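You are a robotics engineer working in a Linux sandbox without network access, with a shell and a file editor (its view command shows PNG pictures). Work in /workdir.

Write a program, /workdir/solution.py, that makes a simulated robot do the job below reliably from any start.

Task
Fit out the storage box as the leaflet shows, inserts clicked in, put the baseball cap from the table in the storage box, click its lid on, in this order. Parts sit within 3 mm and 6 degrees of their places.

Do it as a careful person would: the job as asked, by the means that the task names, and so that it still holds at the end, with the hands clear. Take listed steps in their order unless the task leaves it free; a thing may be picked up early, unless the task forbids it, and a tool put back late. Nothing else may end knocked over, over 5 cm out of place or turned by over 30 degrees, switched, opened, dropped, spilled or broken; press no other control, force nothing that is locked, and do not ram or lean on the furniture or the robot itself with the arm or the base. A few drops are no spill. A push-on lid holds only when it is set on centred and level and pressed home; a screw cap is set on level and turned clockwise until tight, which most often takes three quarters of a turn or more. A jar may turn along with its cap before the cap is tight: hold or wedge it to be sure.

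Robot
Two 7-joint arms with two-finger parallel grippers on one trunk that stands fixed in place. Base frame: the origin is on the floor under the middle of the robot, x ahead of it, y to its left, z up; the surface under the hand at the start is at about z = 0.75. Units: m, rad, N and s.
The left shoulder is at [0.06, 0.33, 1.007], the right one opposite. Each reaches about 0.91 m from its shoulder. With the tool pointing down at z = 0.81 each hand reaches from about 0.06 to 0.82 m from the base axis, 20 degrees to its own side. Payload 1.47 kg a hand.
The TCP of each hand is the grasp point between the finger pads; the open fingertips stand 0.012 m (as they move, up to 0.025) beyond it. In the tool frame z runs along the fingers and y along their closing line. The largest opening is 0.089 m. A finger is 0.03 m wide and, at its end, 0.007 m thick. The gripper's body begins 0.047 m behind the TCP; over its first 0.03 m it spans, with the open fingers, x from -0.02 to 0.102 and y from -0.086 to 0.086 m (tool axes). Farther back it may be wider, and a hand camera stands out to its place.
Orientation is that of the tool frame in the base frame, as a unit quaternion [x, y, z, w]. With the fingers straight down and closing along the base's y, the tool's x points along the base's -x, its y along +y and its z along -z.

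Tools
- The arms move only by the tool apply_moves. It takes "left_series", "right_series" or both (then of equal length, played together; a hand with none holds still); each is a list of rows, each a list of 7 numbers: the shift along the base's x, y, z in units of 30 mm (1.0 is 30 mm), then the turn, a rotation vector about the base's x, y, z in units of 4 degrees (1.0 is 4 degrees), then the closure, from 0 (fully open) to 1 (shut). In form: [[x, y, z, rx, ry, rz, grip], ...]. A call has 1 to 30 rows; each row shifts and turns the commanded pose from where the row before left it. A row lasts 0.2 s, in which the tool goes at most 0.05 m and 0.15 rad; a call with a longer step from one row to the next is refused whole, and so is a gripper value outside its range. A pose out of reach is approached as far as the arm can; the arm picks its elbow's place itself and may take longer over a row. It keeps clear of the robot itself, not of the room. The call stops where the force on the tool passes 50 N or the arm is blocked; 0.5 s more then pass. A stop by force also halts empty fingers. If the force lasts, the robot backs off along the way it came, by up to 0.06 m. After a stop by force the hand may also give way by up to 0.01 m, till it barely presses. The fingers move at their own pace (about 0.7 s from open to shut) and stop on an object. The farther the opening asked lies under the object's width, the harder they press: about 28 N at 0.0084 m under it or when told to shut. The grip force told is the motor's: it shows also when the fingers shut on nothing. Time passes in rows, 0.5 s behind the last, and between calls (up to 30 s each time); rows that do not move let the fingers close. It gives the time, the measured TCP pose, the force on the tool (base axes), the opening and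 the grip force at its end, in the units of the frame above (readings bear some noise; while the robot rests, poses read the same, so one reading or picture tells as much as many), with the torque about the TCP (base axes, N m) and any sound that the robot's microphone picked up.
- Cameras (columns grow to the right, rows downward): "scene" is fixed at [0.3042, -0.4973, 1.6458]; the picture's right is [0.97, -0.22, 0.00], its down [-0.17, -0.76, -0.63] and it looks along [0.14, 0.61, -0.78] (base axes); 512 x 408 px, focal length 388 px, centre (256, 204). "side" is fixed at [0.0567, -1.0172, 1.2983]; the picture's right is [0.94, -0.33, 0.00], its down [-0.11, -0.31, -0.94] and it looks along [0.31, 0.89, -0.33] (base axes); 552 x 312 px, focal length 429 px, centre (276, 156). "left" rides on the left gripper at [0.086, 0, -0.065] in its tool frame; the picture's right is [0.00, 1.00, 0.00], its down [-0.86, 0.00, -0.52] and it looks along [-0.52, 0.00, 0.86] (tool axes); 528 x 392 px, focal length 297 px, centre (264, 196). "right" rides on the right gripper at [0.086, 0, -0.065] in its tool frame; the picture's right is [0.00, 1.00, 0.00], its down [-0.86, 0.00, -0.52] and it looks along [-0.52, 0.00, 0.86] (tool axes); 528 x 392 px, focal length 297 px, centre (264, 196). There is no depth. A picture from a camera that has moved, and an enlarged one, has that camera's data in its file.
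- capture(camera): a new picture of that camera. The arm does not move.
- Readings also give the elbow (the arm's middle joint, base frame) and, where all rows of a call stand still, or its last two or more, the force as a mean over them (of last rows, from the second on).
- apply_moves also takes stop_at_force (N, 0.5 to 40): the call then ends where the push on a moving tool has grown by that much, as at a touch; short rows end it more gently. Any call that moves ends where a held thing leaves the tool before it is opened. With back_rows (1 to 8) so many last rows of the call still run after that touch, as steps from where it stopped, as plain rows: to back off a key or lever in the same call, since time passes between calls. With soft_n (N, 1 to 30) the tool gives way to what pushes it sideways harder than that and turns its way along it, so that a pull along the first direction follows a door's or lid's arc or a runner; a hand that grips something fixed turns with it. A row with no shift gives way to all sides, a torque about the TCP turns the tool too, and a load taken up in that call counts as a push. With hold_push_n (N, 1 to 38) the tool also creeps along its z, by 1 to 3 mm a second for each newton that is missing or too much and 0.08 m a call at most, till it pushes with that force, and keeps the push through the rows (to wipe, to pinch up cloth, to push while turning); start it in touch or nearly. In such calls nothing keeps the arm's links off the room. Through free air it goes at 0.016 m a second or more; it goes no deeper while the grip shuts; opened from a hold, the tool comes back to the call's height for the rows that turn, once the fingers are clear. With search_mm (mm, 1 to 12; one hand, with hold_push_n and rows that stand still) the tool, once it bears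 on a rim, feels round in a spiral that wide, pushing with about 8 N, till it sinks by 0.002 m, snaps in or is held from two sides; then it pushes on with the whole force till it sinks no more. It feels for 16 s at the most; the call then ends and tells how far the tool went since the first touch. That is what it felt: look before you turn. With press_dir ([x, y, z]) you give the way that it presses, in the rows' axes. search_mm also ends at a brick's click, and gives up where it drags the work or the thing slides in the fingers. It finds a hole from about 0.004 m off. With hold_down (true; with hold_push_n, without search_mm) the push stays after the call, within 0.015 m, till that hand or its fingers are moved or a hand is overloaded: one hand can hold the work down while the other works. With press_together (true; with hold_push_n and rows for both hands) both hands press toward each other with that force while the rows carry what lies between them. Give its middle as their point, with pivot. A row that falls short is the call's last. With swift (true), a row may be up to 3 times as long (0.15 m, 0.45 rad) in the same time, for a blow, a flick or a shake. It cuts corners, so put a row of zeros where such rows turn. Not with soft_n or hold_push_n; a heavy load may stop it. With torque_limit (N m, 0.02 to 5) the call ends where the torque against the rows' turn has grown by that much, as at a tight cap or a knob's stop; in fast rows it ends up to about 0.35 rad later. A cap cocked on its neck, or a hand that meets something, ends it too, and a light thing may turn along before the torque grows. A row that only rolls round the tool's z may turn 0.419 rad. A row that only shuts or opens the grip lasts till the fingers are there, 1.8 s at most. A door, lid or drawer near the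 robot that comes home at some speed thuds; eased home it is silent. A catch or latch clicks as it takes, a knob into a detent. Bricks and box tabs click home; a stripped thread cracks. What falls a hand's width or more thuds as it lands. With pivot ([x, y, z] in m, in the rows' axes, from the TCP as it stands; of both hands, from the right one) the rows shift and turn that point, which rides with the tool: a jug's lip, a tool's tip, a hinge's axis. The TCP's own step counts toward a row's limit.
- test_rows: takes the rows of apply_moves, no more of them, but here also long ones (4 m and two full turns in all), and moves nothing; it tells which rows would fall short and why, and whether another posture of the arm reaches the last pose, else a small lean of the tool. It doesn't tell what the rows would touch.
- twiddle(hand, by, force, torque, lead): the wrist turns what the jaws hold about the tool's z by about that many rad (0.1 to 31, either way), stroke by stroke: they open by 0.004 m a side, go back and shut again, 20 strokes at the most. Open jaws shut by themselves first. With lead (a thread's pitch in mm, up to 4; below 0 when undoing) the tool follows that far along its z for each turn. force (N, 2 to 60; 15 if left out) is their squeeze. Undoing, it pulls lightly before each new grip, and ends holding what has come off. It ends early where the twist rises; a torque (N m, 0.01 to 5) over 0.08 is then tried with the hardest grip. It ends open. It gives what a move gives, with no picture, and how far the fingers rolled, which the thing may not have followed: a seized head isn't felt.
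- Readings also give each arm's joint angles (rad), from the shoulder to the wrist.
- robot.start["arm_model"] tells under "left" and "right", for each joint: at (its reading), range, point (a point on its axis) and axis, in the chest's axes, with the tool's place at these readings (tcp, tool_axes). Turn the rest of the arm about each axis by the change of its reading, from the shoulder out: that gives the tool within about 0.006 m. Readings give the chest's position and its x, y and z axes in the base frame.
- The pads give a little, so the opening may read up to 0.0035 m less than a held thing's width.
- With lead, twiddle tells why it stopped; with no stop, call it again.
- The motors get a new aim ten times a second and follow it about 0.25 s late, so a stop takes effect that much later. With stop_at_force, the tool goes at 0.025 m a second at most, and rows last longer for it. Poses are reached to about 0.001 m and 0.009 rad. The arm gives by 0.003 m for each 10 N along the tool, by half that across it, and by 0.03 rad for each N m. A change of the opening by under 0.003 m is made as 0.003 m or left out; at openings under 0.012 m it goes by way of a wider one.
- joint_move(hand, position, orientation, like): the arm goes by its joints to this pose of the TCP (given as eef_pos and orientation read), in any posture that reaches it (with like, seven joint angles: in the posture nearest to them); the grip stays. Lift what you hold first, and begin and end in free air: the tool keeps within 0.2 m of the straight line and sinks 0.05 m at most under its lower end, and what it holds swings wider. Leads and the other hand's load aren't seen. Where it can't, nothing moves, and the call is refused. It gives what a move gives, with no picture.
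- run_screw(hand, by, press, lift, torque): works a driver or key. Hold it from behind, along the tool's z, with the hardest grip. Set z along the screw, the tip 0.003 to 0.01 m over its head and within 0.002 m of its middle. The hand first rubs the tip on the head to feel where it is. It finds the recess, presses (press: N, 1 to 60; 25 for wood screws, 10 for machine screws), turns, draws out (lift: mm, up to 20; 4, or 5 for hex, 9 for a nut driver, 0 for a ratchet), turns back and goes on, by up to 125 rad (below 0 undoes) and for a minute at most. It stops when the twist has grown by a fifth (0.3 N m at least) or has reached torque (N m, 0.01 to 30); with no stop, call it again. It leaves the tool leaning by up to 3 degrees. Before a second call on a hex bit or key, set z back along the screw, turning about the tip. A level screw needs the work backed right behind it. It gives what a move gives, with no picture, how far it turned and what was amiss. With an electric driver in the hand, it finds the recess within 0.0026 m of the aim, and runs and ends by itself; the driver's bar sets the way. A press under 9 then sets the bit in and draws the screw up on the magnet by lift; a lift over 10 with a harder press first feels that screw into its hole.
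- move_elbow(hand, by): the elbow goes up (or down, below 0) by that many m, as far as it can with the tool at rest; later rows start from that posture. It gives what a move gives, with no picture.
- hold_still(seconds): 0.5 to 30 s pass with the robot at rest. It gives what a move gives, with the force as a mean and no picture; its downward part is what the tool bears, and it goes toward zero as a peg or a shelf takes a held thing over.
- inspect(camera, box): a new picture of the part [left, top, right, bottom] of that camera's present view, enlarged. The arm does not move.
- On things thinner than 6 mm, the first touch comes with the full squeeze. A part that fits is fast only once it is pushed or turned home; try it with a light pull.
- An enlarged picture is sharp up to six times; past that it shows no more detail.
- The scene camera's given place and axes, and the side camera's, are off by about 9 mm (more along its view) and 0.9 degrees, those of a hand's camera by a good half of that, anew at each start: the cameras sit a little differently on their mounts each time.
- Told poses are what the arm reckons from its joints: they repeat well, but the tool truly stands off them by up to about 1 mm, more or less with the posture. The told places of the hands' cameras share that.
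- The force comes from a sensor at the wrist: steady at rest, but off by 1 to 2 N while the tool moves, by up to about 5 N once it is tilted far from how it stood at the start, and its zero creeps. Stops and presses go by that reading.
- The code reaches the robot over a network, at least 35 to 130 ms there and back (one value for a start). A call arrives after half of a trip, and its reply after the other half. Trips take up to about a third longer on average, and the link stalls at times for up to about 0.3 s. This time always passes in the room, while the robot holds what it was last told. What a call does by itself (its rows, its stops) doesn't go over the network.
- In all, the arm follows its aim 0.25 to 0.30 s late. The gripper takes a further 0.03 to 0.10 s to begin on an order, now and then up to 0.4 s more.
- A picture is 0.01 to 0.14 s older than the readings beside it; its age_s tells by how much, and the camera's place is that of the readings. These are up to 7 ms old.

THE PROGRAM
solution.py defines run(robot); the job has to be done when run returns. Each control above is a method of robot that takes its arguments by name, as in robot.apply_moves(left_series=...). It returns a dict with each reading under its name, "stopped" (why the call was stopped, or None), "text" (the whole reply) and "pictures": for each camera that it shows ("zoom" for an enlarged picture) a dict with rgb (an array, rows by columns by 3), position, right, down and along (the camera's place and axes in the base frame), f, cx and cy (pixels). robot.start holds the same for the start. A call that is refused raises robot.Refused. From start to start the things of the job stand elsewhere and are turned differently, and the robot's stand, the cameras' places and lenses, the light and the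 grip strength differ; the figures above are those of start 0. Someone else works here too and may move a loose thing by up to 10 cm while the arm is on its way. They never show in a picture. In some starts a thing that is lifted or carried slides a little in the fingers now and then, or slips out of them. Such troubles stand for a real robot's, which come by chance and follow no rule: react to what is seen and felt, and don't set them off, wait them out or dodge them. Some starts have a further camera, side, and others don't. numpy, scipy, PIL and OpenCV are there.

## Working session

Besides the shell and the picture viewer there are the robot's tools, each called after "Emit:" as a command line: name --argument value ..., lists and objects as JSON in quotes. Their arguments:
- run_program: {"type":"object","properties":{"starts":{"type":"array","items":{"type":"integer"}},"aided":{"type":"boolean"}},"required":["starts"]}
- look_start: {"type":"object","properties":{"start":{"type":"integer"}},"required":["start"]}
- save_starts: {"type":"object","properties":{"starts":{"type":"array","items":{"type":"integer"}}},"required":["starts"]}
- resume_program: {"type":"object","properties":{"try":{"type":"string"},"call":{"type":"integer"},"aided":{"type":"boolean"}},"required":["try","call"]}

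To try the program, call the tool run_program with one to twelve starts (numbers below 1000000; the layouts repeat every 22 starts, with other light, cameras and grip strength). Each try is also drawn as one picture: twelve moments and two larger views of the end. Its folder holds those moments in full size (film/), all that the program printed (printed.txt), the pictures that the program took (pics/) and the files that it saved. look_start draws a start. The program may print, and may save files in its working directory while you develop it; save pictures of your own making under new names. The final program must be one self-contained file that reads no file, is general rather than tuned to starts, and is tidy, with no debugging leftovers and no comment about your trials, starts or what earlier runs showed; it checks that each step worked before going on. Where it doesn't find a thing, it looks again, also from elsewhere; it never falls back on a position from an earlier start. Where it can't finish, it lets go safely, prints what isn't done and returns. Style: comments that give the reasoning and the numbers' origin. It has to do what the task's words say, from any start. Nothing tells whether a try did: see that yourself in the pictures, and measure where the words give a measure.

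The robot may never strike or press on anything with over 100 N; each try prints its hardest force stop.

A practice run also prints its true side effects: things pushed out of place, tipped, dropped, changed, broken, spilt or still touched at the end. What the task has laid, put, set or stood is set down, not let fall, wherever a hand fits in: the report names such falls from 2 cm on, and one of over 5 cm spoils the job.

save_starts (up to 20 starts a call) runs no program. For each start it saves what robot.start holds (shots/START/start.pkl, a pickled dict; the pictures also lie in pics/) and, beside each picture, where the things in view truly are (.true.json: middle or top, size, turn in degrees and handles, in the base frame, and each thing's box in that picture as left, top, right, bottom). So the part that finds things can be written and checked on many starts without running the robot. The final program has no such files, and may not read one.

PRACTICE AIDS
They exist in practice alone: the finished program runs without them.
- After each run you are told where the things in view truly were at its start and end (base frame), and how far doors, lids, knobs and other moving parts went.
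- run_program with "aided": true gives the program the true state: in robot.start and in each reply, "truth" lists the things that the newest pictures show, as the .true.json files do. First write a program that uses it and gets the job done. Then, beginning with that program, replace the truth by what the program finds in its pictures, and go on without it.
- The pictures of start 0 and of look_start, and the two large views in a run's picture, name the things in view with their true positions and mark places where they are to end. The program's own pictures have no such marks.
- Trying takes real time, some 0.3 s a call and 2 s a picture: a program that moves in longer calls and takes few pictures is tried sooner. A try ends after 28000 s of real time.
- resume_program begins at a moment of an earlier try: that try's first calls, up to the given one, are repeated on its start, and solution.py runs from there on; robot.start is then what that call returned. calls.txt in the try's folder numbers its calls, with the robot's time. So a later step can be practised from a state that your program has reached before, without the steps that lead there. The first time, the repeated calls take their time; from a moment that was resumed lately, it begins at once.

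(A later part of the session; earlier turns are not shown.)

```bash
cd /workdir; cat src/b_find.py src/c_arm.py
```

```text
# ---------------------------------------------------------------- the things (sizes as measured in pictures)

BOARD = 0.008                 # thickness of the wooden board that the parts are laid out on
BOARD_OUTLINE = rounded_rectangle(0.240, 0.100, 0.001, BOARD)

# The crown support, from the middle of its underside; its y points to the end with the ribs.
PLATE = 0.002
SUPPORT_SIZE = (0.0879, 0.154, 0.0365)              # half width, half length, corner radius
SOCKETS = [(0, -0.036), (0, 0.050)]
SOCKET_TOP = 0.0114
RING_PEGS = [(0, 0.008), (0, 0.092)]
REST_SEAT = (0, -0.098)                             # midway between its two pegs
RIB_X, RIB_SPAN, RIB_TOP = 0.045, (-0.008, 0.110), 0.042
SUPPORT_OUTLINE = rounded_rectangle(*SUPPORT_SIZE, PLATE)
SOCKET_MOUTHS = [np.concatenate(v) for v in zip(*(circle(0.01046, SOCKET_TOP, c, 24) for c in SOCKETS))]

# The box and the lid are clear. What shows of them are thin lines, where the plastic bends.
BOX_FLOOR, BOX_RIM = 0.003, 0.100
BOX_LINES = [(rounded_rectangle(0.0766, 0.1427, 0.0217, 0.0012), "bright"),
             (rounded_rectangle(0.1072, 0.1744, 0.0456, 0.0965), "bright")]
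LID_SIZE, LID_TOP = (0.1165, 0.1835, 0.055), 0.015
LID_LINES = [(rounded_rectangle(0.0804, 0.1481, 0.0206, 0.0121), "bright"),
             (rounded_rectangle(0.1150, 0.1802, 0.0536, 0.0054), "dark")]

# Colours, as ranges of the log ratios red/green and blue/green less the table's.
BLUE = ((-0.9, -0.14), (0.07, 0.7))
CEDAR = ((0.36, 0.8), (-0.58, -0.15))
ORANGE = ((0.42, 1.1), (-1.6, -0.62))
WOOD = ((0.0, 0.25), (-0.55, -0.2))
LILAC = ((-0.08, 0.08), (-0.06, 0.1))
GREEN = ((-0.17, -0.01), (-0.28, -0.06))
PURPLE = ((0.08, 0.45), (0.08, 0.55))


def find_board(views):
    """The board's pose, or None. Its place matters because parts lie both on it and right beside it."""
    def contours(view, _):
        return [Contour(*BOARD_OUTLINE, (view.rgb[..., 1] - view.rgb[..., 2]) / (view.grey + 10), "fall", 0.02)]

    guesses = []
    for view in views:
        chart = Map(view, TABLE + BOARD, 0.005)
        score = chart.of(view.colour_mask(*WOOD)) - chart.of(view.colour_mask(*LILAC))
        guesses += chart.best_places([(score, BOARD_OUTLINE[0])], range(0, 180, 3), 1, filled=True)
    fits = [fit_pose(views, Pose.level(*guess.t[:2], TABLE, guess.yaw), contours, [0.02, 0.02, 0, 0, 0, 4], (14, 6, 3, 2))
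            for guess in guesses]
    pose, _, count = max(fits, key=lambda fit: fit[2], default=(None, 0, 0))
    return pose if count > 50 else None


class Cap:
    """The cap as it lies: its outline, a place on its crown to pinch, and the direction from brim to back."""

    def __init__(self, outline, pinch, yaw):
        self.outline, self.pinch, self.yaw = outline, pinch, yaw
        self.t = (outline.min(axis=0) + outline.max(axis=0)) / 2


def find_cap(view, allowed, z=TABLE + 0.02):
    """The cap, or None. allowed(points) tells where it may lie: the leaflet and the floor are as pale as it is."""
    chart = Map(view, z, 0.002)
    points = chart.point(*np.indices(chart.free.shape)[::-1])
    green, purple = (chart.of(view.colour_mask(*colour)) * allowed(points) for colour in (GREEN, PURPLE))
    cloth = chart.disc_mean(green + purple, 0.008) > 0.55
    # The flower on the crown's front, 28 mm across, is near the cap's centre of weight.
    flowers = chart.peaks(chart.disc_mean(purple, 0.012) * (chart.disc_mean(green, 0.035, 0.02) > 0.5), 0.25, 0.03, 1)
    if flowers:
        cloth &= np.linalg.norm(points - flowers[0], axis=2) < 0.165
    count, labels, stats, _ = cv2.connectedComponentsWithStats(cloth.astype(np.uint8))
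    areas = stats[:, cv2.CC_STAT_AREA] * chart.cell ** 2
    label = chart.value(labels, flowers[0]) if flowers else np.argmax(areas * (np.arange(count) > 0))
    # Spread out it covers 0.033 m^2; the brim rest, which is near in colour, a tenth of that.
    if label == 0 or not 0.011 < areas[label] < 0.05:
        return None
    cloth = points[labels == label]
    middle = cloth.mean(axis=0)
    longest = np.linalg.eigh(np.cov(cloth[:, :2].T))[1][:, 1]
    # The brim's end is blunt and the back tapers, so the cloth is skewed towards the back.
    yaw = bearing(longest * np.sign((((cloth - middle)[:, :2] @ longest) ** 3).sum()))
    outline = cloth[cv2.convexHull(cloth[:, :2].astype(np.float32), returnPoints=False)[:, 0]]
    return Cap(outline, flowers[0] if flowers else middle, yaw)


def support_contours(view, pose, sockets=True):
    points, normals = SUPPORT_OUTLINE
    # Where the plate's edge faces the camera, its lower rim is the outline.
    facing = ((pose.inverse()(view.camera.t) - points) * normals).sum(axis=1) > 0
    blueness = (view.rgb[..., 2] - view.rgb[..., 0]) / (view.rgb.sum(axis=2) + 30)
    contours = [Contour(points - np.outer(facing, PLATE * UP), normals, blueness, "fall", 0.012)]
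    if sockets:
        contours.append(Contour(*SOCKET_MOUTHS, view.grey, "rise", 1.5))
    return contours


def find_support(view):
    """The support's pose, or None. Part of it may be hidden, by the cap or a finger."""
    chart = Map(view, TABLE + BOARD, 0.004)
    blue = chart.of(view.colour_mask(*BLUE))
    if blue.sum() * chart.cell ** 2 < 0.015:                  # under a third of the plate
        return None
    bare = chart.free * (1 - blue)
    guesses = chart.best_places([(np.float32(blue - 0.3 * bare), SUPPORT_OUTLINE[0])], range(0, 180, 3), 1, filled=True)
    if not guesses:
        return None
    pose, share, count = fit_pose([view], guesses[0], lambda v, p: support_contours(v, p, False),
                                  [0.02, 0.02, 0.004, 1, 1, 5], (12, 6, 3, 2))
    # The outline is the same both ways round; the sockets' and ribs' edges tell the ends apart.
    log = np.log(cv2.GaussianBlur(view.grey, (0, 0), 0.8) + 10)
    steep = cv2.blur(np.hypot(cv2.Sobel(log, -1, 1, 0), cv2.Sobel(log, -1, 0, 1)), (3, 3))
    steep *= cv2.erode(view.colour_mask((-0.9, -0.05), (0, 0.7)), np.ones((5, 5), np.uint8))
    ribs = [[x, y, z] for x in (-RIB_X, RIB_X) for y in np.linspace(*RIB_SPAN, 12)[1:-1] for z in (PLATE, 0.035)]
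    marks = np.r_[SOCKET_MOUTHS[0], ribs]
    pose = max(pose, pose * Pose.level(0, 0, 0, 180), key=lambda p: view.sample(steep, view.project(p(marks))).sum())
    return pose if share > 0.4 and count > 40 else None


def line_contours(lines):
    def contours(view, _):
        return [Contour(*line, np.log(view.grey + 10), kind, 0.008) for line, kind in lines]
    return contours


def find_clear(view, lines, z, yaws=range(0, 180, 2)):
    """The pose of the box or the lid, lying level with its underside at z, by its lines; or None."""
    log = np.log(view.grey + 10)
    fine, coarse = cv2.GaussianBlur(log, (0, 0), 0.9), cv2.GaussianBlur(log, (0, 0), 2.5)
    # The lines have some 3 % of contrast. Brighter ones count no more, and the edges of solid things not at all.
    step = np.hypot(cv2.Sobel(coarse, -1, 1, 0), cv2.Sobel(coarse, -1, 0, 1)) / 8 > 0.02
    ridges = np.clip(fine - coarse, -0.012, 0.012) * view.free * (1 - cv2.dilate(step.astype(np.uint8), np.ones((5, 5))))
    layers = []
    for (points, _), kind in lines:
        chart = Map(view, z + points[0, 2], 0.002)
        layers.append((chart.of(ridges if kind == "bright" else -ridges), points))
    fits = [fit_pose([view], Pose.level(*guess.t[:2], z, guess.yaw), line_contours(lines),
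                     [0.004, 0.004, 0.002, 0, 0, 1.5], (3, 2, 2)) for guess in chart.best_places(layers, yaws, 8)]
    # Grain alone makes a third of the points agree, the other clear thing or one of two lines up to a half.
    fits = [fit for fit in fits if fit[1] > 0.62 and fit[2] > 140]
    if not fits:
        return None
    pose = max(fits, key=lambda fit: fit[1])[0]
    # Both are the same either way round: their y is taken as the end that points away from the robot.
    return Pose.level(*pose.t[:2], z, wrap(pose.yaw + 90, 180) - 90)


def lathe(profile, count=36):
    """The corners of a round solid from its (radius, height) pairs."""
    return np.concatenate([circle(r, z, count=count)[0] for r, z in profile])


class Part:
    """An insert: its kind, its pose and how well that fitted. Each kind's frame has z along its holes or
    its axis, and its origin `middle` above the underside."""

    def __init__(self, kind, pose, share=0.0):
        self.kind, self.pose, self.share = kind, pose, share

    @classmethod
    def fitted(cls, kind, views, guesses, leeway, reaches=(6, 3, 2, 2)):
        fits = [fit_pose(views, guess, kind.contours, leeway, reaches) for guess in guesses]
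        pose, share, _ = max(fits, key=lambda fit: fit[1])
        return cls(kind, pose, share)

    @property
    def t(self):
        return self.pose.t

    @property
    def corners(self):
        return self.pose(self.kind.corners)

    @property
    def lying(self):
        return self.kind is Capsule and 45 < self.pose.tilt < 135


class Support:
    name, width, middle = "crown support", 0.004, 0.0
    corners = SUPPORT_OUTLINE[0] * [1, 1, 0]
    contours = staticmethod(support_contours)


class Ring:
    name, width, middle = "cedar ring", 0.037, 0.008
    corners = lathe([(0.0189, -0.008), (0.0189, 0.008)])
    hole = circle(0.0055, 0.008, count=20)

    @classmethod
    def contours(cls, view, pose):
        return [silhouette(view, pose, cls.corners, view.warmth, 1.5), Contour(*cls.hole, view.grey, "rise", 2)]

    @staticmethod
    def guesses(view, z):
        chart = Map(view, z + 0.012, 0.0015)
        cedar = chart.of(view.colour_mask(*CEDAR))
        # The band between hole and edge is cedar all round, which no capsule's fringe or brush handle is.
        score = chart.disc_mean(cedar, 0.016, 0.007) - 0.7 * chart.disc_mean(cedar, 0.030, 0.023)
        return [[Pose.level(*p[:2], z + 0.008)] for p in chart.peaks(score, 0.55, 0.028)]


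class Capsule:
    name, width, middle = "drying capsule", 0.020, 0.015
    corners = lathe([(0.0084, -0.015), (0.00995, -0.013), (0.00995, 0.013), (0.0084, 0.015)], 24)

    @classmethod
    def contours(cls, view, pose):
        return [silhouette(view, pose, cls.corners, view.warmth, 2.5)]

    @staticmethod
    def guesses(view, z):
        chart = Map(view, z + 0.012, 0.001)
        orange = chart.of(view.colour_mask(*ORANGE))
        score = chart.disc_mean(orange, 0.013) - 1.5 * chart.disc_mean(orange, 0.032, 0.024)
        found = []
        for peak in chart.peaks(score, 0.3, 0.022):
            points = chart.point(*np.nonzero(orange > 0.5)[::-1])[:, :2]
            points = points[np.linalg.norm(points - peak[:2], axis=1) < 0.021]
            middle = points.mean(axis=0)
            longest = np.linalg.eigh(np.cov(points.T))[1][:, 1]
            lying = [Pose(axes_from(heading(bearing(longest) + a), UP), (*middle, z + 0.010)) for a in (0, -40, 40)]
            found.append(lying + [Pose.level(*middle, z + 0.015)])
        return found


class Rest:
    name, width, middle = "brim rest", 0.032, 0.010
    corners = np.array([[s * x, y, z] for s in (-1, 1) for y in (-0.016, 0.016)
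                        for x, z in ((0.055, -0.010), (0.055, -0.003), (0.046, 0.003), (0.038, 0.007), (0.029, 0.010))])
    holes = [np.concatenate(v) for v in zip(*(circle(0.0045, 0.010, (x, 0), 16) for x in (-0.022, 0.022)))]

    @classmethod
    def contours(cls, view, pose):
        return [Contour(*cls.holes, view.grey, "rise", 3)]

    @staticmethod
    def guesses(view, z):
        chart = Map(view, z + 0.020, 0.001)
        log = chart.of(np.log(view.grey + 10))
        pale = chart.of(view.colour_mask((-0.12, 0.06), (-0.2, -0.03)))
        # Two dark holes 44 mm apart, each with the pale grey top all round it.
        depth = chart.disc_mean(log, 0.011, 0.007) - chart.disc_mean(log, 0.003)
        holes = chart.peaks(depth * (chart.disc_mean(pale, 0.011, 0.007) > 0.7), 0.25, 0.012, 30)
        pairs = [(a, b) for k, a in enumerate(holes) for b in holes[:k] if abs(np.linalg.norm(a - b) - 0.044) < 0.005]
        even = np.sqrt(np.maximum(chart.disc_mean(log ** 2, 0.011) - chart.disc_mean(log, 0.011) ** 2, 0))
        return [[Pose.level(*(a + b)[:2] / 2, z + 0.010, bearing(a - b))] for a, b in pairs
                if chart.value(even, (a + b) / 2) < 0.08]


def find_parts(kind, view, z=TABLE + BOARD / 2):
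    """All parts of a kind that the view shows lying on a surface at about that height."""
    parts = [Part.fitted(kind, [view], guesses, [0.004, 0.004, 0.004, 6, 6, 6], (4, 2, 2)) for guesses in kind.guesses(view, z)]
    # Two holes are little to go by, so nearly all of their rims has to agree.
    return [part for part in parts if part.share > (0.75 if kind is Rest else 0.5)]


def find_table_edge(view, lid):
    """The y of the table's left edge, which runs along x; None where the view doesn't show it.
    It is the first long step beyond the lid's right side to something darker and less blue: the floor."""
    chart = Map(view, TABLE, 0.002)
    points = chart.point(*np.indices(chart.free.shape)[::-1])[2:-2]
    use = chart.free[:-4] & chart.free[4:] & (np.abs(points[..., 0] - lid.t[0] - 0.05) < 0.18)
    darker, greyer = (np.array([np.median(fall[ok]) if ok.sum() > 40 else 0 for fall, ok in zip(m[:-4] - m[4:], use)])
                      for m in (chart.of(np.log(view.grey + 10)), chart.of(view.blue)))
    ys = points[:, 0, 1]
    steps = np.nonzero((darker > 0.07) & (greyer > 0.02) & (ys > lid.t[1] - LID_SIZE[0]))[0]
    return ys[steps[steps < steps[0] + 4]].mean() if len(steps) else None


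# ---------------------------------------------------------------- the arms

TRAVEL = TABLE + 0.21         # TCP height at which a held part clears the box's rim even if the move sags by 5 cm
SQUEEZE = 0.010               # asking this much under a thing's width gives the full grip


def hand(facing, lean=0.0):
    """Tool axes with the fingers down and the camera's side towards `facing`; `lean` swings the fingers
    that way, which lifts the camera. At a lean of 31 degrees the camera looks straight down."""
    return turn(UP, facing) @ turn([0, -1, 0], lean) @ np.diag([1.0, -1, -1])


def facing_of(R):
    return bearing(R[:, 1]) + 90


def looking_at(point, distance, facing, slant=0.0):
    """Tool pose whose camera sees the point from that far, slanting outward from straight down."""
    R = hand(facing, 31.15 + slant)
    return Pose(R, point - R @ MOUNT((0, 0, distance)))


class Chain:
    """An arm's joints, for telling beforehand what it can reach."""

    def __init__(self, start, side):
        model, chest = start["arm_model"][side], np.array(start["chest position"])
        self.at, self.limits = np.array(model["at"]), np.array(model["range"])
        self.points, self.axes = np.array(model["point"]) + chest, unit(model["axis"])
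        self.tool = Pose(np.array(model["tool_axes"]).T, np.array(model["tcp"]) + chest)
        self.shoulder = self.points[0]

    def forward(self, angles):
        """The tool's pose, and a point on each joint's axis and its direction."""
        frame, points, axes = Pose(), [], []
        for point, axis, R in zip(self.points, self.axes, Rotation.from_rotvec(self.axes * (angles - self.at)[:, None]).as_matrix()):
            points.append(frame(point))
            axes.append(frame.R @ axis)
            frame = frame * Pose(R, point - R @ point)
        return frame * self.tool, np.array(points), np.array(axes)

    def solve(self, target, seed=None):
        """Joint angles for a pose, 0.1 rad inside the limits, or None. Unless seeded otherwise the arm
        points at the target with its elbow up."""
        if seed is None:
            wrist = target((0, 0, -0.2))
            azimuth = bearing(wrist - self.shoulder)
            roll = np.radians(wrap(facing_of(target.R) - azimuth))
            seed = [np.radians(azimuth) * np.sign(self.axes[0, 2]), 0.2, 0, 1.3, 0, 1.1, roll * np.sign(self.axes[6] @ -self.tool.R[:, 2])]
        angles = np.array(seed, float)
        for _ in range(40):
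            pose, points, axes = self.forward(angles)
            # An error of 1 rad is weighed as 0.3 m.
            error = np.r_[target.t - pose.t, 0.3 * Rotation.from_matrix(target.R @ pose.R.T).as_rotvec()]
            if np.linalg.norm(error) < 0.001:
                return angles
            J = np.r_[np.cross(axes, pose.t - points).T, 0.3 * axes.T]
            step = J.T @ np.linalg.solve(J @ J.T + 3e-4 * np.eye(6), error)
            angles = np.clip(angles + step * min(1, 0.4 / np.abs(step).max()), *(self.limits + [0.1, -0.1]).T)
        return None


class Arm:
    """One arm with its gripper and camera."""

    def __init__(self, robot, side, readings):
        self.robot, self.side, self.readings = robot, side, readings
        self.chain, self.eye = Chain(robot.start, side), Eye()
        self.closure = 1 - min(1.0, self.gap / 0.0885)
        self.snapped = False
        self.free_force = self.force

    # ----- readings

    def read(self, name):
        return np.array(self.readings[f"{self.side}_{name}"])

    @property
    def pose(self):
        return Pose(Rotation.from_quat(self.read("orientation")).as_matrix(), self.read("eef_pos"))

    @property
    def gap(self):
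        return float(self.read("finger_gap"))

    @property
    def force(self):
        return self.read("ft_force")

    @property
    def stopped(self):
        return self.readings["stopped"]

    @property
    def gripping(self):
        # The motor's force shows also on nothing, but only with the fingers shut.
        return self.gap > 0.002 and self.read("grasp_force") > 4

    def note(self, reply):
        self.readings.update(reply)
        heard = " ".join(line for line in reply["text"].splitlines() if line.startswith("heard"))
        self.snapped |= "snap" in heard or "click" in heard
        if "left the tool" in (self.stopped or ""):
            raise Trouble(f"what the {self.side} hand held has slipped out")

    def picture(self):
        return self.robot.capture(camera=self.side)["pictures"][self.side]

    def look(self):
        return View(self.picture(), self.eye, self.pose.t, self.gap)

    # ----- reach

    def azimuth(self, point):
        return bearing(point - self.chain.shoulder)

    def roll(self, target):
        """How far the hand is rolled from facing straight away from the shoulder."""
        return wrap(facing_of(target.R) - self.azimuth(target((0, 0, -0.2))))

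    def reaches(self, target, fold=3.0):
        """Whether the pose can be reached with 15 mm to spare, 20 degrees inside the wrist's range of roll,
        and with the elbow folded by less than `fold` (its stop is at 3.16 rad)."""
        if abs(self.roll(target)) > 155 or np.linalg.norm(target((0, 0, -0.25)) - self.chain.shoulder) > 0.73:
            return False
        angles = self.chain.solve(target.shifted(0.015 * heading(self.azimuth(target.t))))
        return angles is not None and angles[3] < fold

    # ----- moves

    def play(self, steps, settle=0, **options):
        """Send steps (shift in m, rotation vector in rad), one a row, and then rows at rest."""
        rows = [[*(np.array(step[:3]) / 0.03), *(np.degrees(step[3:]) / 4), self.closure]
                for step in list(steps) + [np.zeros(6)] * settle]
        for first in range(0, len(rows), 30):
            self.note(self.robot.apply_moves(**{f"{self.side}_series": rows[first:first + 30]}, **options))
            if self.stopped:
                return

    def shift(self, by, pace=0.01, settle=0, **options):
        """Shift in a straight line, `pace` metres a row."""
        count = max(1, int(np.ceil(np.linalg.norm(by) / pace)))
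        self.play([np.r_[np.divide(by, count), 0, 0, 0]] * count, settle, **options)

    def error_to(self, target):
        here = self.pose
        return np.r_[target.t - here.t, Rotation.from_matrix(target.R @ here.R.T).as_rotvec()]

    def line_to(self, target, pace):
        """Steps along a straight line. The hand turns about the vertical the way round that keeps its roll in range."""
        here = self.pose
        swing = 0.0
        if max(abs(here.R[2, 1]), abs(target.R[2, 1])) < 0.7:
            before, after = (self.roll(p) + self.azimuth(p((0, 0, -0.2))) for p in (here, target))
            swing = after - before
        rest = Rotation.from_matrix(turn(UP, -swing) @ target.R @ here.R.T).as_rotvec()
        count = int(max(1, np.ceil(np.linalg.norm(target.t - here.t) / pace),
                        np.ceil((np.radians(abs(swing)) + np.linalg.norm(rest)) / min(0.13, 5 * pace))))
        turns = [Rotation.from_rotvec(np.radians(swing) * UP * s) * Rotation.from_rotvec(rest * s) for s in np.linspace(0, 1, count + 1)]
        return [np.r_[(target.t - here.t) / count, (b * a.inv()).as_rotvec()] for a, b in zip(turns, turns[1:])]

    def move(self, target, pace=0.03, within=0.003, guard=None):
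        """Go straight to a pose through free air, and correct what the readings show to be left over.
        With a guard (N), meeting something ends the move."""
        options = {"stop_at_force": guard} if guard else {}
        for _ in range(4):
            self.play(self.line_to(target, pace), settle=1, **options)
            error = self.error_to(target)
            left = np.linalg.norm(error * [1, 1, 1, 0.1, 0.1, 0.1])
            if left < within or self.stopped and (guard or left > 0.02):
                break
        if left > max(2 * within, 0.002):
            raise Trouble(f"the {self.side} hand stopped {left / MM:.0f} mm short ({self.stopped or 'out of reach'})")

    def rise(self, height=TRAVEL):
        if self.pose.t[2] < height - 0.005:
            self.shift((height - self.pose.t[2]) * UP, pace=0.02)

    def repose(self, target, seed=None):
        """Go to a pose by the joints, into the posture that Chain.solve finds."""
        angles = self.chain.solve(target, seed)
        if angles is None:
            raise Trouble(f"the {self.side} arm has no posture for a pose it needs")
        self.note(self.robot.joint_move(hand=self.side, position=list(target.t), like=list(angles),
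                                        orientation=list(Rotation.from_matrix(target.R).as_quat())))

    def travel(self, target, within=0.003):
        """Go to a pose, by way of a safe height unless it is close by. Along straight lines the elbow and
        the wrist creep towards their stops, so the long way is made by the joints, into a fresh posture."""
        if apart(target.t, self.pose.t) > 0.04 or np.linalg.norm(self.error_to(target)[3:]) > 0.3:
            self.rise()
            above = Pose(target.R, (*target.t[:2], max(target.t[2], TRAVEL)))
            try:
                self.repose(above)
            except self.robot.Refused:
                self.move(above, within=0.01)
        self.move(target, within=within)

    def open_to(self, gap):
        self.closure = float(np.clip(1 - gap / OPEN_GAP, 0, 1))
        self.play([], settle=1)

    # ----- contact

    def touch(self, depth):
        """Go down slowly till something bears the hand; tells whether that happened within the depth."""
        bottom, self.free_force = self.pose.t[2] - depth, self.force
        for _ in range(5):
            self.shift(min(-0.0005, bottom - self.pose.t[2]) * UP, pace=0.0015, stop_at_force=3)
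            if not self.stopped:
                return False
            # A moving tool's force reading is off by up to 2 N, so the stop is confirmed by a push at rest.
            height = self.pose.t[2]
            self.shift(-0.002 * UP, settle=2)
            if self.force[2] - self.free_force[2] > 1.2:
                self.shift((0.002 - height + self.pose.t[2]) * UP)
                return True
        return False

    def press(self, most, sink=0.004):
        """From a touch, push straight down till something snaps, the force is `most` or the tool has
        sunk that far; then take the load off. The arm gives 0.3 to 0.7 mm a newton and bends outward as
        it does, so each step also takes back what it finds of sideways drift and force."""
        start, sent, give = self.pose, np.zeros(6), 0.0004
        for _ in range(30):
            push = self.force - self.free_force
            if self.snapped or push[2] > most - 1 or start.t[2] - self.pose.t[2] > sink:
                break
            if push[2] > 8:
                give = np.clip((self.pose.t[2] - start.t[2] - sent[2]) / push[2], 0.0002, 0.001)
            step = self.error_to(start)
            step[:2] += 0.0003 * push[:2]
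            step[2] = -min(0.003, (most - push[2]) * give)
            self.play([step])
            if self.stopped:
                return
            sent += step
        self.play([-(sent + self.error_to(start)) / 2] * 2)
```

```bash
cd /workdir; cat src/d_plan.py; cat dev2.py build.py tv.sh crop.py off.py pr.py
```

```text
# ---------------------------------------------------------------- planning grips

@lru_cache(None)
def hand_points(gap):
    """Points all over the fingers, the gripper, its camera and the wrist, in the tool frame."""
    linkage = np.interp(gap, [0.004, 0.040, OPEN_GAP], [0.0586, 0.073, 0.086])
    body = np.array([[[-0.016, -linkage, -0.075], [0.016, linkage, -0.040]],
                     [[-0.037, -0.060, -0.160], [0.037, 0.060, -0.060]],
                     [[-0.057, -0.025, -0.135], [-0.037, 0.025, -0.100]],         # the box on its back
                     [[0.068, -0.018, -0.160], [0.104, 0.018, -0.047]],           # the camera on its stalk
                     [[-0.055, -0.055, -0.300], [0.055, 0.055, -0.160]]])
    grids = [np.meshgrid(*(np.linspace(a, b, int((b - a) / step) + 2) for a, b in zip(*block)))
             for blocks, step in ((finger_blocks(gap), 0.008), (body, 0.02)) for block in blocks]
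    return np.concatenate([np.stack(grid, -1).reshape(-1, 3) for grid in grids])


class Ground:
    """Heights on a grid over the table: of the floor that parts may lie on, and of all that stands on it.
    What clears them where it ends up also clears them on its way straight down."""
    CELL, CORNER, SHAPE = 0.002, np.array([0.0, -0.8]), (900, 560)
    MARGINS = (0.002, 0.005, 0.010, 0.020, 0.040)

    def __init__(self):
        self.floor = np.full(self.SHAPE, TABLE, np.float32)
        self.top = self.floor.copy()
        self.widened = {}

    def cells(self, points):
        cells = np.round((np.asarray(points)[..., :2] - self.CORNER) / self.CELL).astype(np.int32)
        return np.clip(cells, 0, np.array(self.SHAPE[::-1], np.int32) - 1)

    def cover(self, points):
        return cv2.fillConvexPoly(np.zeros(self.SHAPE, np.uint8), cv2.convexHull(self.cells(points)), 1) > 0

    def stand(self, points, top=None):
        """Enter a convex thing, as high all over as its highest point."""
        cover = self.cover(points)
        self.top[cover] = np.maximum(self.top[cover], points[:, 2].max() if top is None else top)

    def lay(self, points):
        """Enter a floor, in place of whatever was entered there before."""
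        cover = self.cover(points)
        self.floor[cover] = self.top[cover] = points[:, 2].mean()

    def floor_at(self, points):
        return self.floor[tuple(self.cells(points).T[::-1])]

    def room(self, points):
        """The widest of the margins by which the points stay clear of everything sideways; 0 if none."""
        cells, room = tuple(self.cells(points).T[::-1]), 0.0
        for margin in self.MARGINS:
            if margin not in self.widened:
                size = 2 * round(margin / self.CELL) + 1
                self.widened[margin] = cv2.dilate(self.top, cv2.getStructuringElement(cv2.MORPH_ELLIPSE, (size, size)))
            if (points[:, 2] < self.widened[margin][cells] + 0.0005).any():
                break
            room = margin
        return room

    def stance(self, part):
        """A level frame at the part's underside; its x runs along the part, if that has a length.
        The floor's height is surer than a picture's, unless the part is clearly propped up."""
        floor, underside = self.floor_at(part.pose.t), part.pose.t[2] - (0.010 if part.lying else part.kind.middle)
        yaw = bearing(part.pose.R[:, 2]) if part.lying else part.pose.yaw if part.kind in (Rest, Support) else 0.0
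        return Pose.level(*part.pose.t[:2], floor if underside < floor + 0.003 else underside, yaw)


def chart_ground(board, box, cap, parts, fitted):
    """The ground with these things on it; `fitted` is the support's pose once it is in the box."""
    ground = Ground()
    ground.lay(board(BOARD_OUTLINE[0]))
    # The leaflet leans behind the box. It is given a wide berth, since it is not measured.
    ground.stand(box.t + np.array([[x, y, 0.4] for x in (0.24, 0.6) for y in (-0.17, 0.3)]))
    ground.stand(box(rounded_rectangle(0.113, 0.180, 0.050, BOX_RIM)[0]))
    for inset, z in ((0.0, 0.075), (0.0035, 0.050), (0.007, 0.027), (0.011, BOX_FLOOR + PLATE)):      # its walls taper
        ground.lay(box(rounded_rectangle(0.105 - inset, 0.172 - inset, 0.040, z)[0]))
    if fitted is not None:
        for x in (-RIB_X, RIB_X):
            ground.stand(fitted([[x + side, y, RIB_TOP] for side in (-0.002, 0.002) for y in RIB_SPAN]))
        for centre in SOCKETS:
            ground.stand(fitted(circle(0.0137, SOCKET_TOP, centre)[0]))
        for centre in RING_PEGS + [(x, REST_SEAT[1]) for x in (-0.022, 0.022)]:
            ground.stand(fitted(circle(0.005, 0.0165, centre)[0]))
    if cap is not None:
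        ground.stand(cap.outline, TABLE + 0.06)
    for part in parts:
        ground.stand(part.corners)
    return ground


class Grip:
    """One way to take a part, in the frame of its stance. The fingers' lowest corner is `clear` above the
    underside, the middle of their tips `ahead` of the point `at`; they come down `spare` wider than needed.
    seats: the part can go into the box like this. put_lean: the hand's lean for setting it down."""

    def __init__(self, part, facing, lean, clear, ahead=0.0, at=(0, 0), width=None, spare=0.016,
                 seats=False, put_lean=None, cost=0.0):
        self.lean, self.seats, self.cost = lean, seats, cost + (spare < 0.01)
        self.put_lean = lean if put_lean is None else put_lean
        self.width = width or part.kind.width
        self.opening = self.width + spare
        R = hand(facing, lean)
        lowest = (block_corners(finger_blocks(self.width)) @ R[2]).min()
        reach = ahead - tip_depth(self.width) * np.sin(np.radians(lean))
        self.tool = Pose(R, reach * heading(facing) + [*at, clear - lowest])
        if part.lying:
            inside = Pose(axes_from(heading(0 if facing == 0 else 180), -UP), 0.010 * UP)
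        else:
            inside = Pose.level(0, 0, part.kind.middle, 0 if part.kind is Support else facing)
        self.held = self.tool.inverse() * inside


def grips(part, level):
    """All ways of taking a part. The leans that seat it keep the camera and the gripper's back off the
    box's walls: 15 degrees across the box, 25 along it. Higher grips get the fingers over the board's edge."""
    for spare in (0.016, 0.008):
        def grip(*where, **how):
            return Grip(part, *where, spare=spare, **how)

        if part.kind is Support:
            # By a rib, where its arch is high. The wrist can't roll to face the robot, so in the box the
            # hand faces the ribs' end.
            for x, y, facing, lean in product((-RIB_X, RIB_X), (0.040, 0.025, 0.055), (90, -90), (0, 15)):
                yield grip(facing, lean, 0.018, at=(x, y), seats=facing == 90, cost=40 * abs(y - 0.04) + lean / 50)
        elif part.kind is Rest:
            for facing, lean, clear in product((0, 180), (15, 0, 30), (0.003, 0.0095)):
                yield grip(facing, lean, clear, seats=lean == 15, cost=200 * clear)
        elif part.kind is Ring:
            for facing, lean, clear in product(range(0, 360, 15), (25, 10, 40), (0.0015, 0.0055, 0.0095)):
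                yield grip(facing, lean, clear, lean / 4 * MM, seats=level and lean == 25 and clear < 0.002, cost=300 * clear)
        elif not part.lying:
            # The lower 13 mm stay free for the socket, which is 9.4 mm deep.
            for facing, lean in product(range(0, 360, 15), (25, 10, 40)):
                yield grip(facing, lean, 0.013, 0.005, seats=level and lean == 25)
        else:
            # A quarter turn about the closing line stands it up. Leaning back by more than 25 degrees would
            # put the camera on the table, forward by more than 65 the gripper's back.
            for facing in (0, 180):
                yield grip(facing, -25, 0.002, 0.003, put_lean=65)
            # Where that doesn't fit, it is first moved into the open, by its side or by its ends.
            for facing, lean, ahead in product((0, 180), (0, 25), (0, -0.008, 0.008)):
                yield grip(facing, lean, 0.002, ahead, cost=5)
                yield grip(facing + 90, lean, 0.002, ahead, width=0.030, cost=6)


def free_grips(arm, part, ground, seating):
    """The grips that the arm can make without touching anything else, best first."""
    stance, rated = ground.stance(part), []
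    # A picture tells the tilt only to some 7 degrees. Mostly it comes from lying half on the board.
    level = ground.floor_at(part.corners).max() <= ground.floor_at(part.t) and abs(part.pose.R[2, 2]) > 0.97
    for grip in grips(part, level):
        tool = stance * grip.tool
        if grip.seats or not seating:
            room = ground.room(tool(np.r_[hand_points(grip.opening), hand_points(grip.width)]))
            if room:
                rated.append((grip.cost + 0.008 / room + abs(arm.roll(tool)) / 120, grip, tool))
    for _, grip, tool in sorted(rated, key=lambda r: r[0]):
        if arm.reaches(tool) and arm.reaches(Pose(tool.R, (*tool.t[:2], TRAVEL))):
            yield grip


def free_spot(arm, left, kind, held, lean, ground, nearest_x):
    """The tool pose for setting a held part down in the open, where the left arm can go on with it; or None.
    The spots lie round the middle of the table, which both arms reach."""
    rated, rolls = [], range(-150, 151, 15 if kind is Support else 50)
    for x, y, roll in product(np.arange(nearest_x, 0.62, 0.03), np.arange(-0.21, 0.22, 0.03), rolls):
        R = hand(arm.azimuth(np.array([x, y, 0])) + roll, lean) @ held.R
        corners = kind.corners @ R.T
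        footprint = np.concatenate([share * corners for share in np.linspace(0, 1, 6)]) * [1, 1, 0] + [x, y, 0]
        floors = ground.floor_at(np.r_[footprint, corners + 0.012 * unit(corners) + [x, y, 0]])
        # Small parts need a level floor; the support may lie over the board's edge.
        if kind is not Support and np.ptp(floors) > 0.001:
            continue
        part = Part(kind, Pose(R, (x, y, floors.max() - corners[:, 2].min())))
        tool = part.pose * held.inverse()
        room = ground.room(footprint + (floors.max() + 0.002) * UP)
        if room > 0.005 and (ground.floor_at(footprint) != np.float32(TABLE + BOX_FLOOR + PLATE)).all():
            rated.append((0.04 / room + 8 * np.hypot(x - 0.47, y) + abs(roll) / 120, part, tool))
    for _, part, tool in sorted(rated, key=lambda r: r[0])[:300]:
        if ground.room(tool(hand_points(kind.width + 0.016))) > 0.002 and arm.reaches(tool):
            upright = Part(kind, part.pose if part.lying else Pose.level(*part.pose.t, part.pose.yaw))
            if part.lying or any(free_grips(left, upright, ground, True)):
                return tool
    return None


# The lid has no handle and is wider than the jaws. It is pinched flat at its near left corner, where
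# that stands out over the table's edge. It is hollow, so it sags in the fingers till its underside
# lies on the lower one's tip: 13 mm of hollow over 40 mm of finger are 17 degrees.
LID_PINCH, LID_SAG, LID_GAP = 0.040, 17, 0.012
LID_SEAT = 0.093              # its lower edge above the table when it lies on the box
SIDEWAYS = np.array([-1.3, 1.1, 0.05, 1.15, 1.4, 1.7, -0.7])      # the left arm's posture for a level hand there


def lid_grip(angle):
    """The tool in the lid's frame, its fingers level and turned that far from the lid's length towards the robot's right."""
    half_x, half_y, radius = LID_SIZE
    along = heading(90 - angle)
    corner = np.array([radius - half_x, radius - half_y, LID_TOP / 2])
    return Pose(np.c_[np.cross(UP, along), UP, along], corner + (LID_PINCH - radius - tip_depth(LID_GAP)) * along)


def plan_lid(arm, lid, box, edge):
    """Where to slide the lid, and the grip on it, so that the arm is neither stretched at the table's edge
    nor folded up at the box. Sliding it over 6 cm away from the robot would bring it near the leaflet."""
    rated = []
    for angle, slide in product(range(15, 76, 5), (0, 0.03, -0.03, 0.06, -0.06)):
        grip = lid_grip(angle)
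        low = (lid * grip)(hand_points(0.045))
        outward = edge + 0.008 - low[low[:, 2] < TABLE + 0.004, 1].min()
        place = lid.shifted([slide, max(outward, 0), 0])
        if place.t[1] > edge - 0.035 or slide > 0 and place.t[0] > box.t[0] + 0.01:      # it would tip off
            continue
        pick, put = place * grip, (box * grip).shifted(0.13 * UP)
        back = -pick.R[:, 2]
        for spare in (0.035, 0.015):
            out = spare * heading(arm.azimuth(pick((0, 0, -0.25))))
            postures = [SIDEWAYS]
            for pose in (pick.shifted(out), pick.shifted(0.05 * back + out), pick.shifted(0.26 * UP),
                         put, put.shifted(-0.06 * put.R[:, 2])):
                postures.append(arm.chain.solve(pose, postures[-1]))
                if postures[-1] is None:
                    break
            else:
                folded = max(0, postures[-1][3] - 2.7)
                rated.append((8 * folded + abs(angle - 35) / 40 + 10 * abs(slide) + 0.02 / spare, place, grip))
                break
    if not rated:
        raise Trouble("the arm can't both take the lid where it lies and reach the box with it")
    return min(rated, key=lambda r: r[0])[1:]


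def way_out(arm, corners, cap, box):
    """The shortest level shift that draws the lifted support out from under the cap and stays off the box."""
    def hull(points):
        return cv2.convexHull(points[:, :2].astype(np.float32))

    def meets(points, outline):
        return cv2.intersectConvexConvex(hull(points), hull(outline))[0] > 0

    walls = box(rounded_rectangle(0.110, 0.177, 0.050, 0)[0])
    for distance, direction in product(np.arange(0, 0.17, 0.02), range(0, 360, 15)):
        by = distance * heading(direction)
        if not meets(corners + by, cap.outline) and not (distance and meets(np.r_[corners + by / 8, corners + by], walls)):
            if not distance or arm.reaches(arm.pose.shifted(by)):
                return by
    return np.zeros(3)

# ======== development wrapper
import pickle,traceback,time,builtins
np.set_printoptions(precision=4,suppress=True,linewidth=200)
LOG=[];TRACE=[];STATES={};STACK=[];N=[0];TRUTH={};T=[0.]
def tr(*a): TRACE.append('%4d %6.1f %s%s'%(N[0],T[0],'  '*len(STACK),' '.join(map(str,a))))
def print(*a): tr('PRINT',*a);builtins.print(*a)
def short(x):
    if isinstance(x,Pose): return 'P(%s yaw %.1f tilt %.1f)'%(x.t,x.yaw,x.tilt)
    if isinstance(x,Part): return '%s%s%.2f'%(x.kind.__name__,short(x.pose),x.share)
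    if isinstance(x,Cap): return 'Cap(%s pinch %s yaw %.0f)'%(x.t,x.pinch,x.yaw)
    if isinstance(x,Arm): return x.side
    if isinstance(x,Grip): return 'Grip(lean %s face %.0f open %.3f seats %s)'%(x.lean,facing_of(x.tool.R),x.opening,x.seats)
    if isinstance(x,type): return x.__name__
    if isinstance(x,(list,tuple)): return '['+' '.join(short(y) for y in x)+']'
    if isinstance(x,float): return '%.4f'%x
    if isinstance(x,(View,Ground,Job)) or callable(x): return '.'
    return str(x)
class Spy:
    def __init__(s,r): s.r=r;s.start=r.start;s.Refused=r.Refused
    def __getattr__(s,n):
        def f(**k):
            N[0]+=1;a=getattr(s.r,n)(**k);T[0]=a.get('time_s',T[0])
            if n not in('capture','inspect'):
                h=k.get('hand') or ('left' if 'left_series' in k else 'right');rows=k.get(h+'_series',[])
                o=[l[:160] for l in a['text'].split('\n') if l and not l.startswith(('left_','right_','left j','right j','chest','time','stopped'))]
                tr('.',h[0],n[:5],len(rows),np.array(a[h+'_eef_pos']),'F',np.round(a[h+'_ft_force'],1),'g',a[h+'_finger_gap'],a[h+'_grasp_force'],(a['stopped'] or '')[:110],o or '')
            s.last=a;return a
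        return f
def _picture(self):
    a=self.robot.capture(camera=self.side);c=dict(a['pictures'][self.side]);tt=[t for t in a.get('truth') or [] if 'centre' in t]
    LOG.append(dict(c,cam=self.side,tag='/'.join(STACK),call=N[0],read={'truth':tt},last={k:v for k,v in self.readings.items() if k not in('pictures','text','arm_model','truth')},eye=(self.eye.mount.R,self.eye.mount.t,self.eye.white)))
    ch=[]
    for t in tt:
        key=(t['name'],tuple(t['centre']),t.get('yaw'),t.get('tilt'))
        old=TRUTH.setdefault(t['name'],[])
        if not any(np.linalg.norm(np.subtract(o[1],key[1]))<.0016 and abs((o[2] or 0)-(key[2] or 0))<2 for o in old[-2:]): old.append(key);ch.append('%s %s y%s t%s'%(t['name'][-7:],t['centre'],t.get('yaw'),t.get('tilt',t.get('top_z'))))
    tr('PIC',len(LOG)-1,self.side,'; '.join(ch));return c
Arm.picture=_picture
def spy(cls,n):
    f=getattr(cls,n)
    def g(self,*a,**k):
        tr('>',n,*map(short,a));STACK.append(n)
        try: r=f(self,*a,**k)
        finally: STACK.pop()
        if r is not None and not isinstance(r,(View,Ground)): tr('<',n,short(r))
        return r
    setattr(cls,n,g)
for n,f in list(vars(Job).items()):
    if callable(f) and n not in('__init__','attempt','steps','on_table','arm_near','use','ground'): spy(Job,n)
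for n in('touch','press','repose'): spy(Arm,n)
def plain(x):
    if isinstance(x,Pose): return ('Pose',x.R.tolist(),x.t.tolist())
    if isinstance(x,Part): return ('Part',x.kind.__name__,plain(x.pose))
    if isinstance(x,Cap): return ('Cap',x.outline.tolist(),x.pinch.tolist(),float(x.yaw))
    if isinstance(x,Arm): return ('Arm',plain(x.eye.mount),x.eye.white.tolist(),x.closure)
    if isinstance(x,type): return ('kind',x.__name__)
    if isinstance(x,np.ndarray): return ('arr',x.tolist())
    if isinstance(x,(list,tuple)): return (type(x).__name__,[plain(y) for y in x])
    return ('v',float(x) if isinstance(x,np.floating) else x)
def rich(p,old=None):
    k=p[0]
    if k=='Pose': return Pose(*p[1:])
    if k=='Part': return Part(globals()[p[1]],rich(p[2]))
    if k=='Cap': return Cap(np.array(p[1]),np.array(p[2]),p[3])
    if k=='Arm': old.eye.mount=rich(p[1]);old.eye.white=np.array(p[2]);old.closure=p[3];return old
    if k=='kind': return globals()[p[1]]
    if k=='arr': return np.array(p[1])
    if k in('list','tuple'): return getattr(builtins,k)(rich(y) for y in p[1])
    return p[1]
RESUME=None
_run=run;_steps=Job.steps;_attempt=Job.attempt
def steps(self):
    s=_steps(self);self.k=0
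    if RESUME:
        self.k,N[0],st=RESUME
        for n,p in st.items(): setattr(self,n,rich(p,getattr(self,n,None)))
    return s[self.k:]
def attempt(self,name,*a,**k):
    STATES[self.k]=(self.k,N[0],{n:plain(v) for n,v in vars(self).items() if n not in('robot','let_go','k')});tr('==== step',self.k,name);self.k+=1
    return _attempt(self,name,*a,**k)
Job.steps=steps;Job.attempt=attempt
def run(robot):
    t0=time.process_time()
    try: _run(Spy(robot))
    except Exception: print(traceback.format_exc()[-900:])
    tr('cpu %.0f'%(time.process_time()-t0))
    open('trace.txt','w').write('\n'.join(TRACE)+'\n');pickle.dump(dict(log=LOG,states=STATES),open('log.pkl','wb'))
# build.py            -> final; build.py dev [run step] [patch.py] -> with trace wrapper (resuming at that step of that run)
import sys,glob,pickle
s=''.join(open(f).read() for f in sorted(glob.glob('/workdir/src/*.py')))
a=sys.argv[1:]
if a:
    for p in [x for x in a if x.endswith('.py')]: s+='\n'+open(p).read();a.remove(p)
    s+=open('/workdir/dev2.py').read()
if len(a)>1:
    st=pickle.load(open(glob.glob(f'/workdir/runs/{a[1]}*/log.pkl')[0],'rb'))['states'][int(a[2])]
    s+='\nRESUME=%r\n'%(st,);print('resume at call',st[1])
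open('/workdir/solution.py','w').write(s)
compile(s,'solution.py','exec')
#!/bin/bash
# tv.sh RUN from to [all]: trace lines between calls
f=$(ls runs/$1*/trace.txt | head -1)
if [ -z "$4" ]; then awk -v a=$2 -v b=$3 '$1>=a && $1<=b' $f | grep -v -E '^ *[0-9]+ +[0-9.]+ +(\. |> (note_parts|look_at|search|track_support|in_hand|locate_)|< (note_parts|search|fetch))' | sed -E 's/ +/ /g' | cut -c1-${W:-170}
else awk -v a=$2 -v b=$3 '$1>=a && $1<=b' $f | sed -E 's/ +/ /g' | cut -c1-${W:-170}; fi
from off import *
import sys
def crop(c,P,w=.03,n=240):
    v=c['v'];u=v.project(np.array(P));r=w/v.pixel_size(np.array(P))
    M=np.array([[2*r/n,0,u[0]-r],[0,2*r/n,u[1]-r]])
    im=cv2.warpAffine(c['rgb'],M,(n,n),flags=cv2.INTER_CUBIC|cv2.WARP_INVERSE_MAP)
    return im
def sheet(ims,out,cols=6,gain=1):
    h,w=ims[0].shape[:2];rows=-(-len(ims)//cols);S=np.zeros((rows*h,cols*w,3),'u1')
    for k,i in enumerate(ims): S[k//cols*h:k//cols*h+h,k%cols*w:k%cols*w+w]=np.clip(i*float(gain),0,255)
    cv2.imwrite(out,S[...,::-1])
def label(im,t): im=np.ascontiguousarray(im);cv2.putText(im,t,(3,12),0,.42,(255,255,0),1);return im
import pickle,glob,time
for f in sorted(glob.glob('/workdir/src/[ab]_*.py')): exec(compile(open(f).read(),f,'exec'))
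from mont import mont
np.set_printoptions(precision=2,suppress=True,linewidth=170)
S=(0,1,2,3,4,5,6,7,9,10,14)
_c={}
def load(s,run='011'):
    if (s,run) in _c: return _c[s,run]
    D=pickle.load(open(f'/workdir/runs/{run}_start{s}/log.pkl','rb'));E={}
    for h in('left','right'):
        e=E[h]=Eye();ps=[c for c in D['log'] if c['cam']==h and c['f']<400 and c['last'][h+'_finger_gap']>.088]
        if not ps: continue
        e.ok=calibrate(e,ps[:3]);balance(e,ps[0])
    for c in D['log']: c['v']=View(c,E[c['cam']],c['last'][c['cam']+'_eef_pos'],c['last'][c['cam']+'_finger_gap'])
    D['E']=E;_c[s,run]=D
    return D
def truth(c,name): return [t for t in c['read']['truth'] if t['name']==name and 'centre' in t]
def draw(v,pts,k=2,col=(255,255,0),im=None):
    im=cv2.resize(v.rgb,None,fx=k,fy=k,interpolation=cv2.INTER_CUBIC).clip(0,255).astype('u1') if im is None else im
    for u in v.project(pts): cv2.circle(im,tuple(np.round((u+.5)*k-.5).astype(int).tolist()),1,col,-1)
    return im
def loadlog(run):
    D=pickle.load(open(f'/workdir/runs/{run}/log.pkl','rb'))['log']
    for c in D:
        last=[x for x in D if x['cam']==c['cam']][-1]['eye']
        e=Eye();e.mount=Pose(*last[:2]);e.white=last[2]
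        c['v']=View(c,e,c['last'][c['cam']+'_eef_pos'],c['last'][c['cam']+'_finger_gap'])
    return D
import sys,re,glob
for r in sys.argv[1:]:
  for f in sorted(glob.glob(f'/workdir/runs/{r}*/trace.txt')):
    L=open(f).read().split('\n');step='';prev=None
    for i,l in enumerate(L):
        if '====' in l: step=l.split('step')[1][:28]
        m=re.search(r'\. l \w+ \d+ \[([^]]*)\] F \[([^]]*)\] g (\S+) (\S+)',l)
        if m: prev=m
        if '> press' in l:
            z0=float(prev[1].split()[2]);o=[];d=len(l[12:])-len(l[12:].lstrip())
            for k in L[i+1:]:
                m=re.search(r'\. l \w+ \d+ \[([^]]*)\] F \[([^]]*)\] g (\S+) (\S+)',k)
                if not m or len(k[12:])-len(k[12:].lstrip())<=d: break
                o.append('%.0f:%.1f%s'%(float(m[2].split()[2]),(z0-float(m[1].split()[2]))*1e3,'*' if 'snap' in k else ''))
            print(f.split('/')[3],step.replace('fitting a ',''),l.split()[0],'z%.4f'%z0,'g'+prev[3],' '.join(o))
```

```bash
cd /workdir; ls runs | tail -14; for s in 1 2 5 9; do echo "== $s"; cat runs/025_start$s/printed.txt | cut -c1-200; done; grep -h -E 'PIC.*(slip|left the)|left the tool' runs/025*/trace.txt | cut -c1-220
```

```text
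017_start0
018_start0
019_start0
020_start0
021_start0
022_start0
023_start0
024_start1
025_start1
025_start2
025_start5
025_start9
026_start2
027_start2
== 1
centre [-0.0016  0.001   0.    ] 0.7129629629629629 0.5333097922833332
fitting a drying capsule: what the right hand held has slipped out
fitting a drying capsule: what the right hand held has slipped out
fitting a drying capsule: neither hand can get at the drying capsule
fitting a drying capsule: neither hand can get at the drying capsule
fitting a drying capsule: neither hand can get at the drying capsule
Not done: fitting a drying capsule; checking the inserts; putting in the cap; laying on the lid; clicking the lid home
== 2
centre [-0.0028  0.001   0.    ] 0.43333333333333335 -0.9343727829749326
fitting a cedar ring: the cedar ring is no longer where it was
fitting a cedar ring: what the left hand held has slipped out
fitting a cedar ring: the cedar ring is not seen in the hand
fitting a cedar ring: the cedar ring is not seen in the hand
fitting a drying capsule: the drying capsule doesn't go into its seat
fitting a drying capsule: the drying capsule is not seen in the hand
fitting a drying capsule: the drying capsule is not seen in the hand
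Not done: fitting a drying capsule; checking the inserts; putting in the cap; laying on the lid; clicking the lid home
== 5
centre [0.0025 0.0008 0.    ] 0.7659574468085106 0.33857429775342496
fitting a cedar ring: the cedar ring is no longer where it was
fitting a drying capsule: the drying capsule doesn't go into its seat
fitting a drying capsule: the drying capsule is not seen in the hand
fitting a drying capsule: the left hand stopped 3 mm short (out of reach)
Not done: fitting a drying capsule; checking the inserts; putting in the cap; laying on the lid; clicking the lid home
== 9
laying in the crown support: the support doesn't go down to the box's floor
centre [-0.0009  0.0008 -0.    ] 0.6 -0.2590224126037697
fitting a cedar ring: what the left hand held has slipped out
fitting a cedar ring: neither hand can get at the cedar ring
fitting a cedar ring: neither hand can get at the cedar ring
Not done: fitting a cedar ring; fitting a drying capsule; fitting a drying capsule; checking the inserts; putting in the cap; laying on the lid; clicking the lid home
 233  322.4         . r apply 21 [ 0.5273 -0.2722  0.9595] F [0.2 0.4 0.7] g 0.0105 0.0 stopped in row 4 (right hand): the held thing left the tool; the commanded pose is now the measured one ['heard: thud']
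 251  346.4           . r joint 0 [ 0.5409 -0.1097  0.9597] F [-3.4  9.3  1.4] g 0.0195 0.0 stopped (right hand): the held thing left the tool; the commanded pose is now the measured one ['heard: thud']
 126  198.4       . l apply 6 [ 0.5073 -0.233   0.8187] F [ 0.1 -0.3 -0.3] g 0.0268 0.1 stopped in row 6 (left hand): the held thing left the tool; the commanded pose is now the measured one 
 237  347.8     . l joint 0 [0.5197 0.1867 0.9616] F [0.  4.3 0.8] g 0.0269 0.1 stopped (left hand): the held thing left the tool; the commanded pose is now the measured one ['heard: thud']
```

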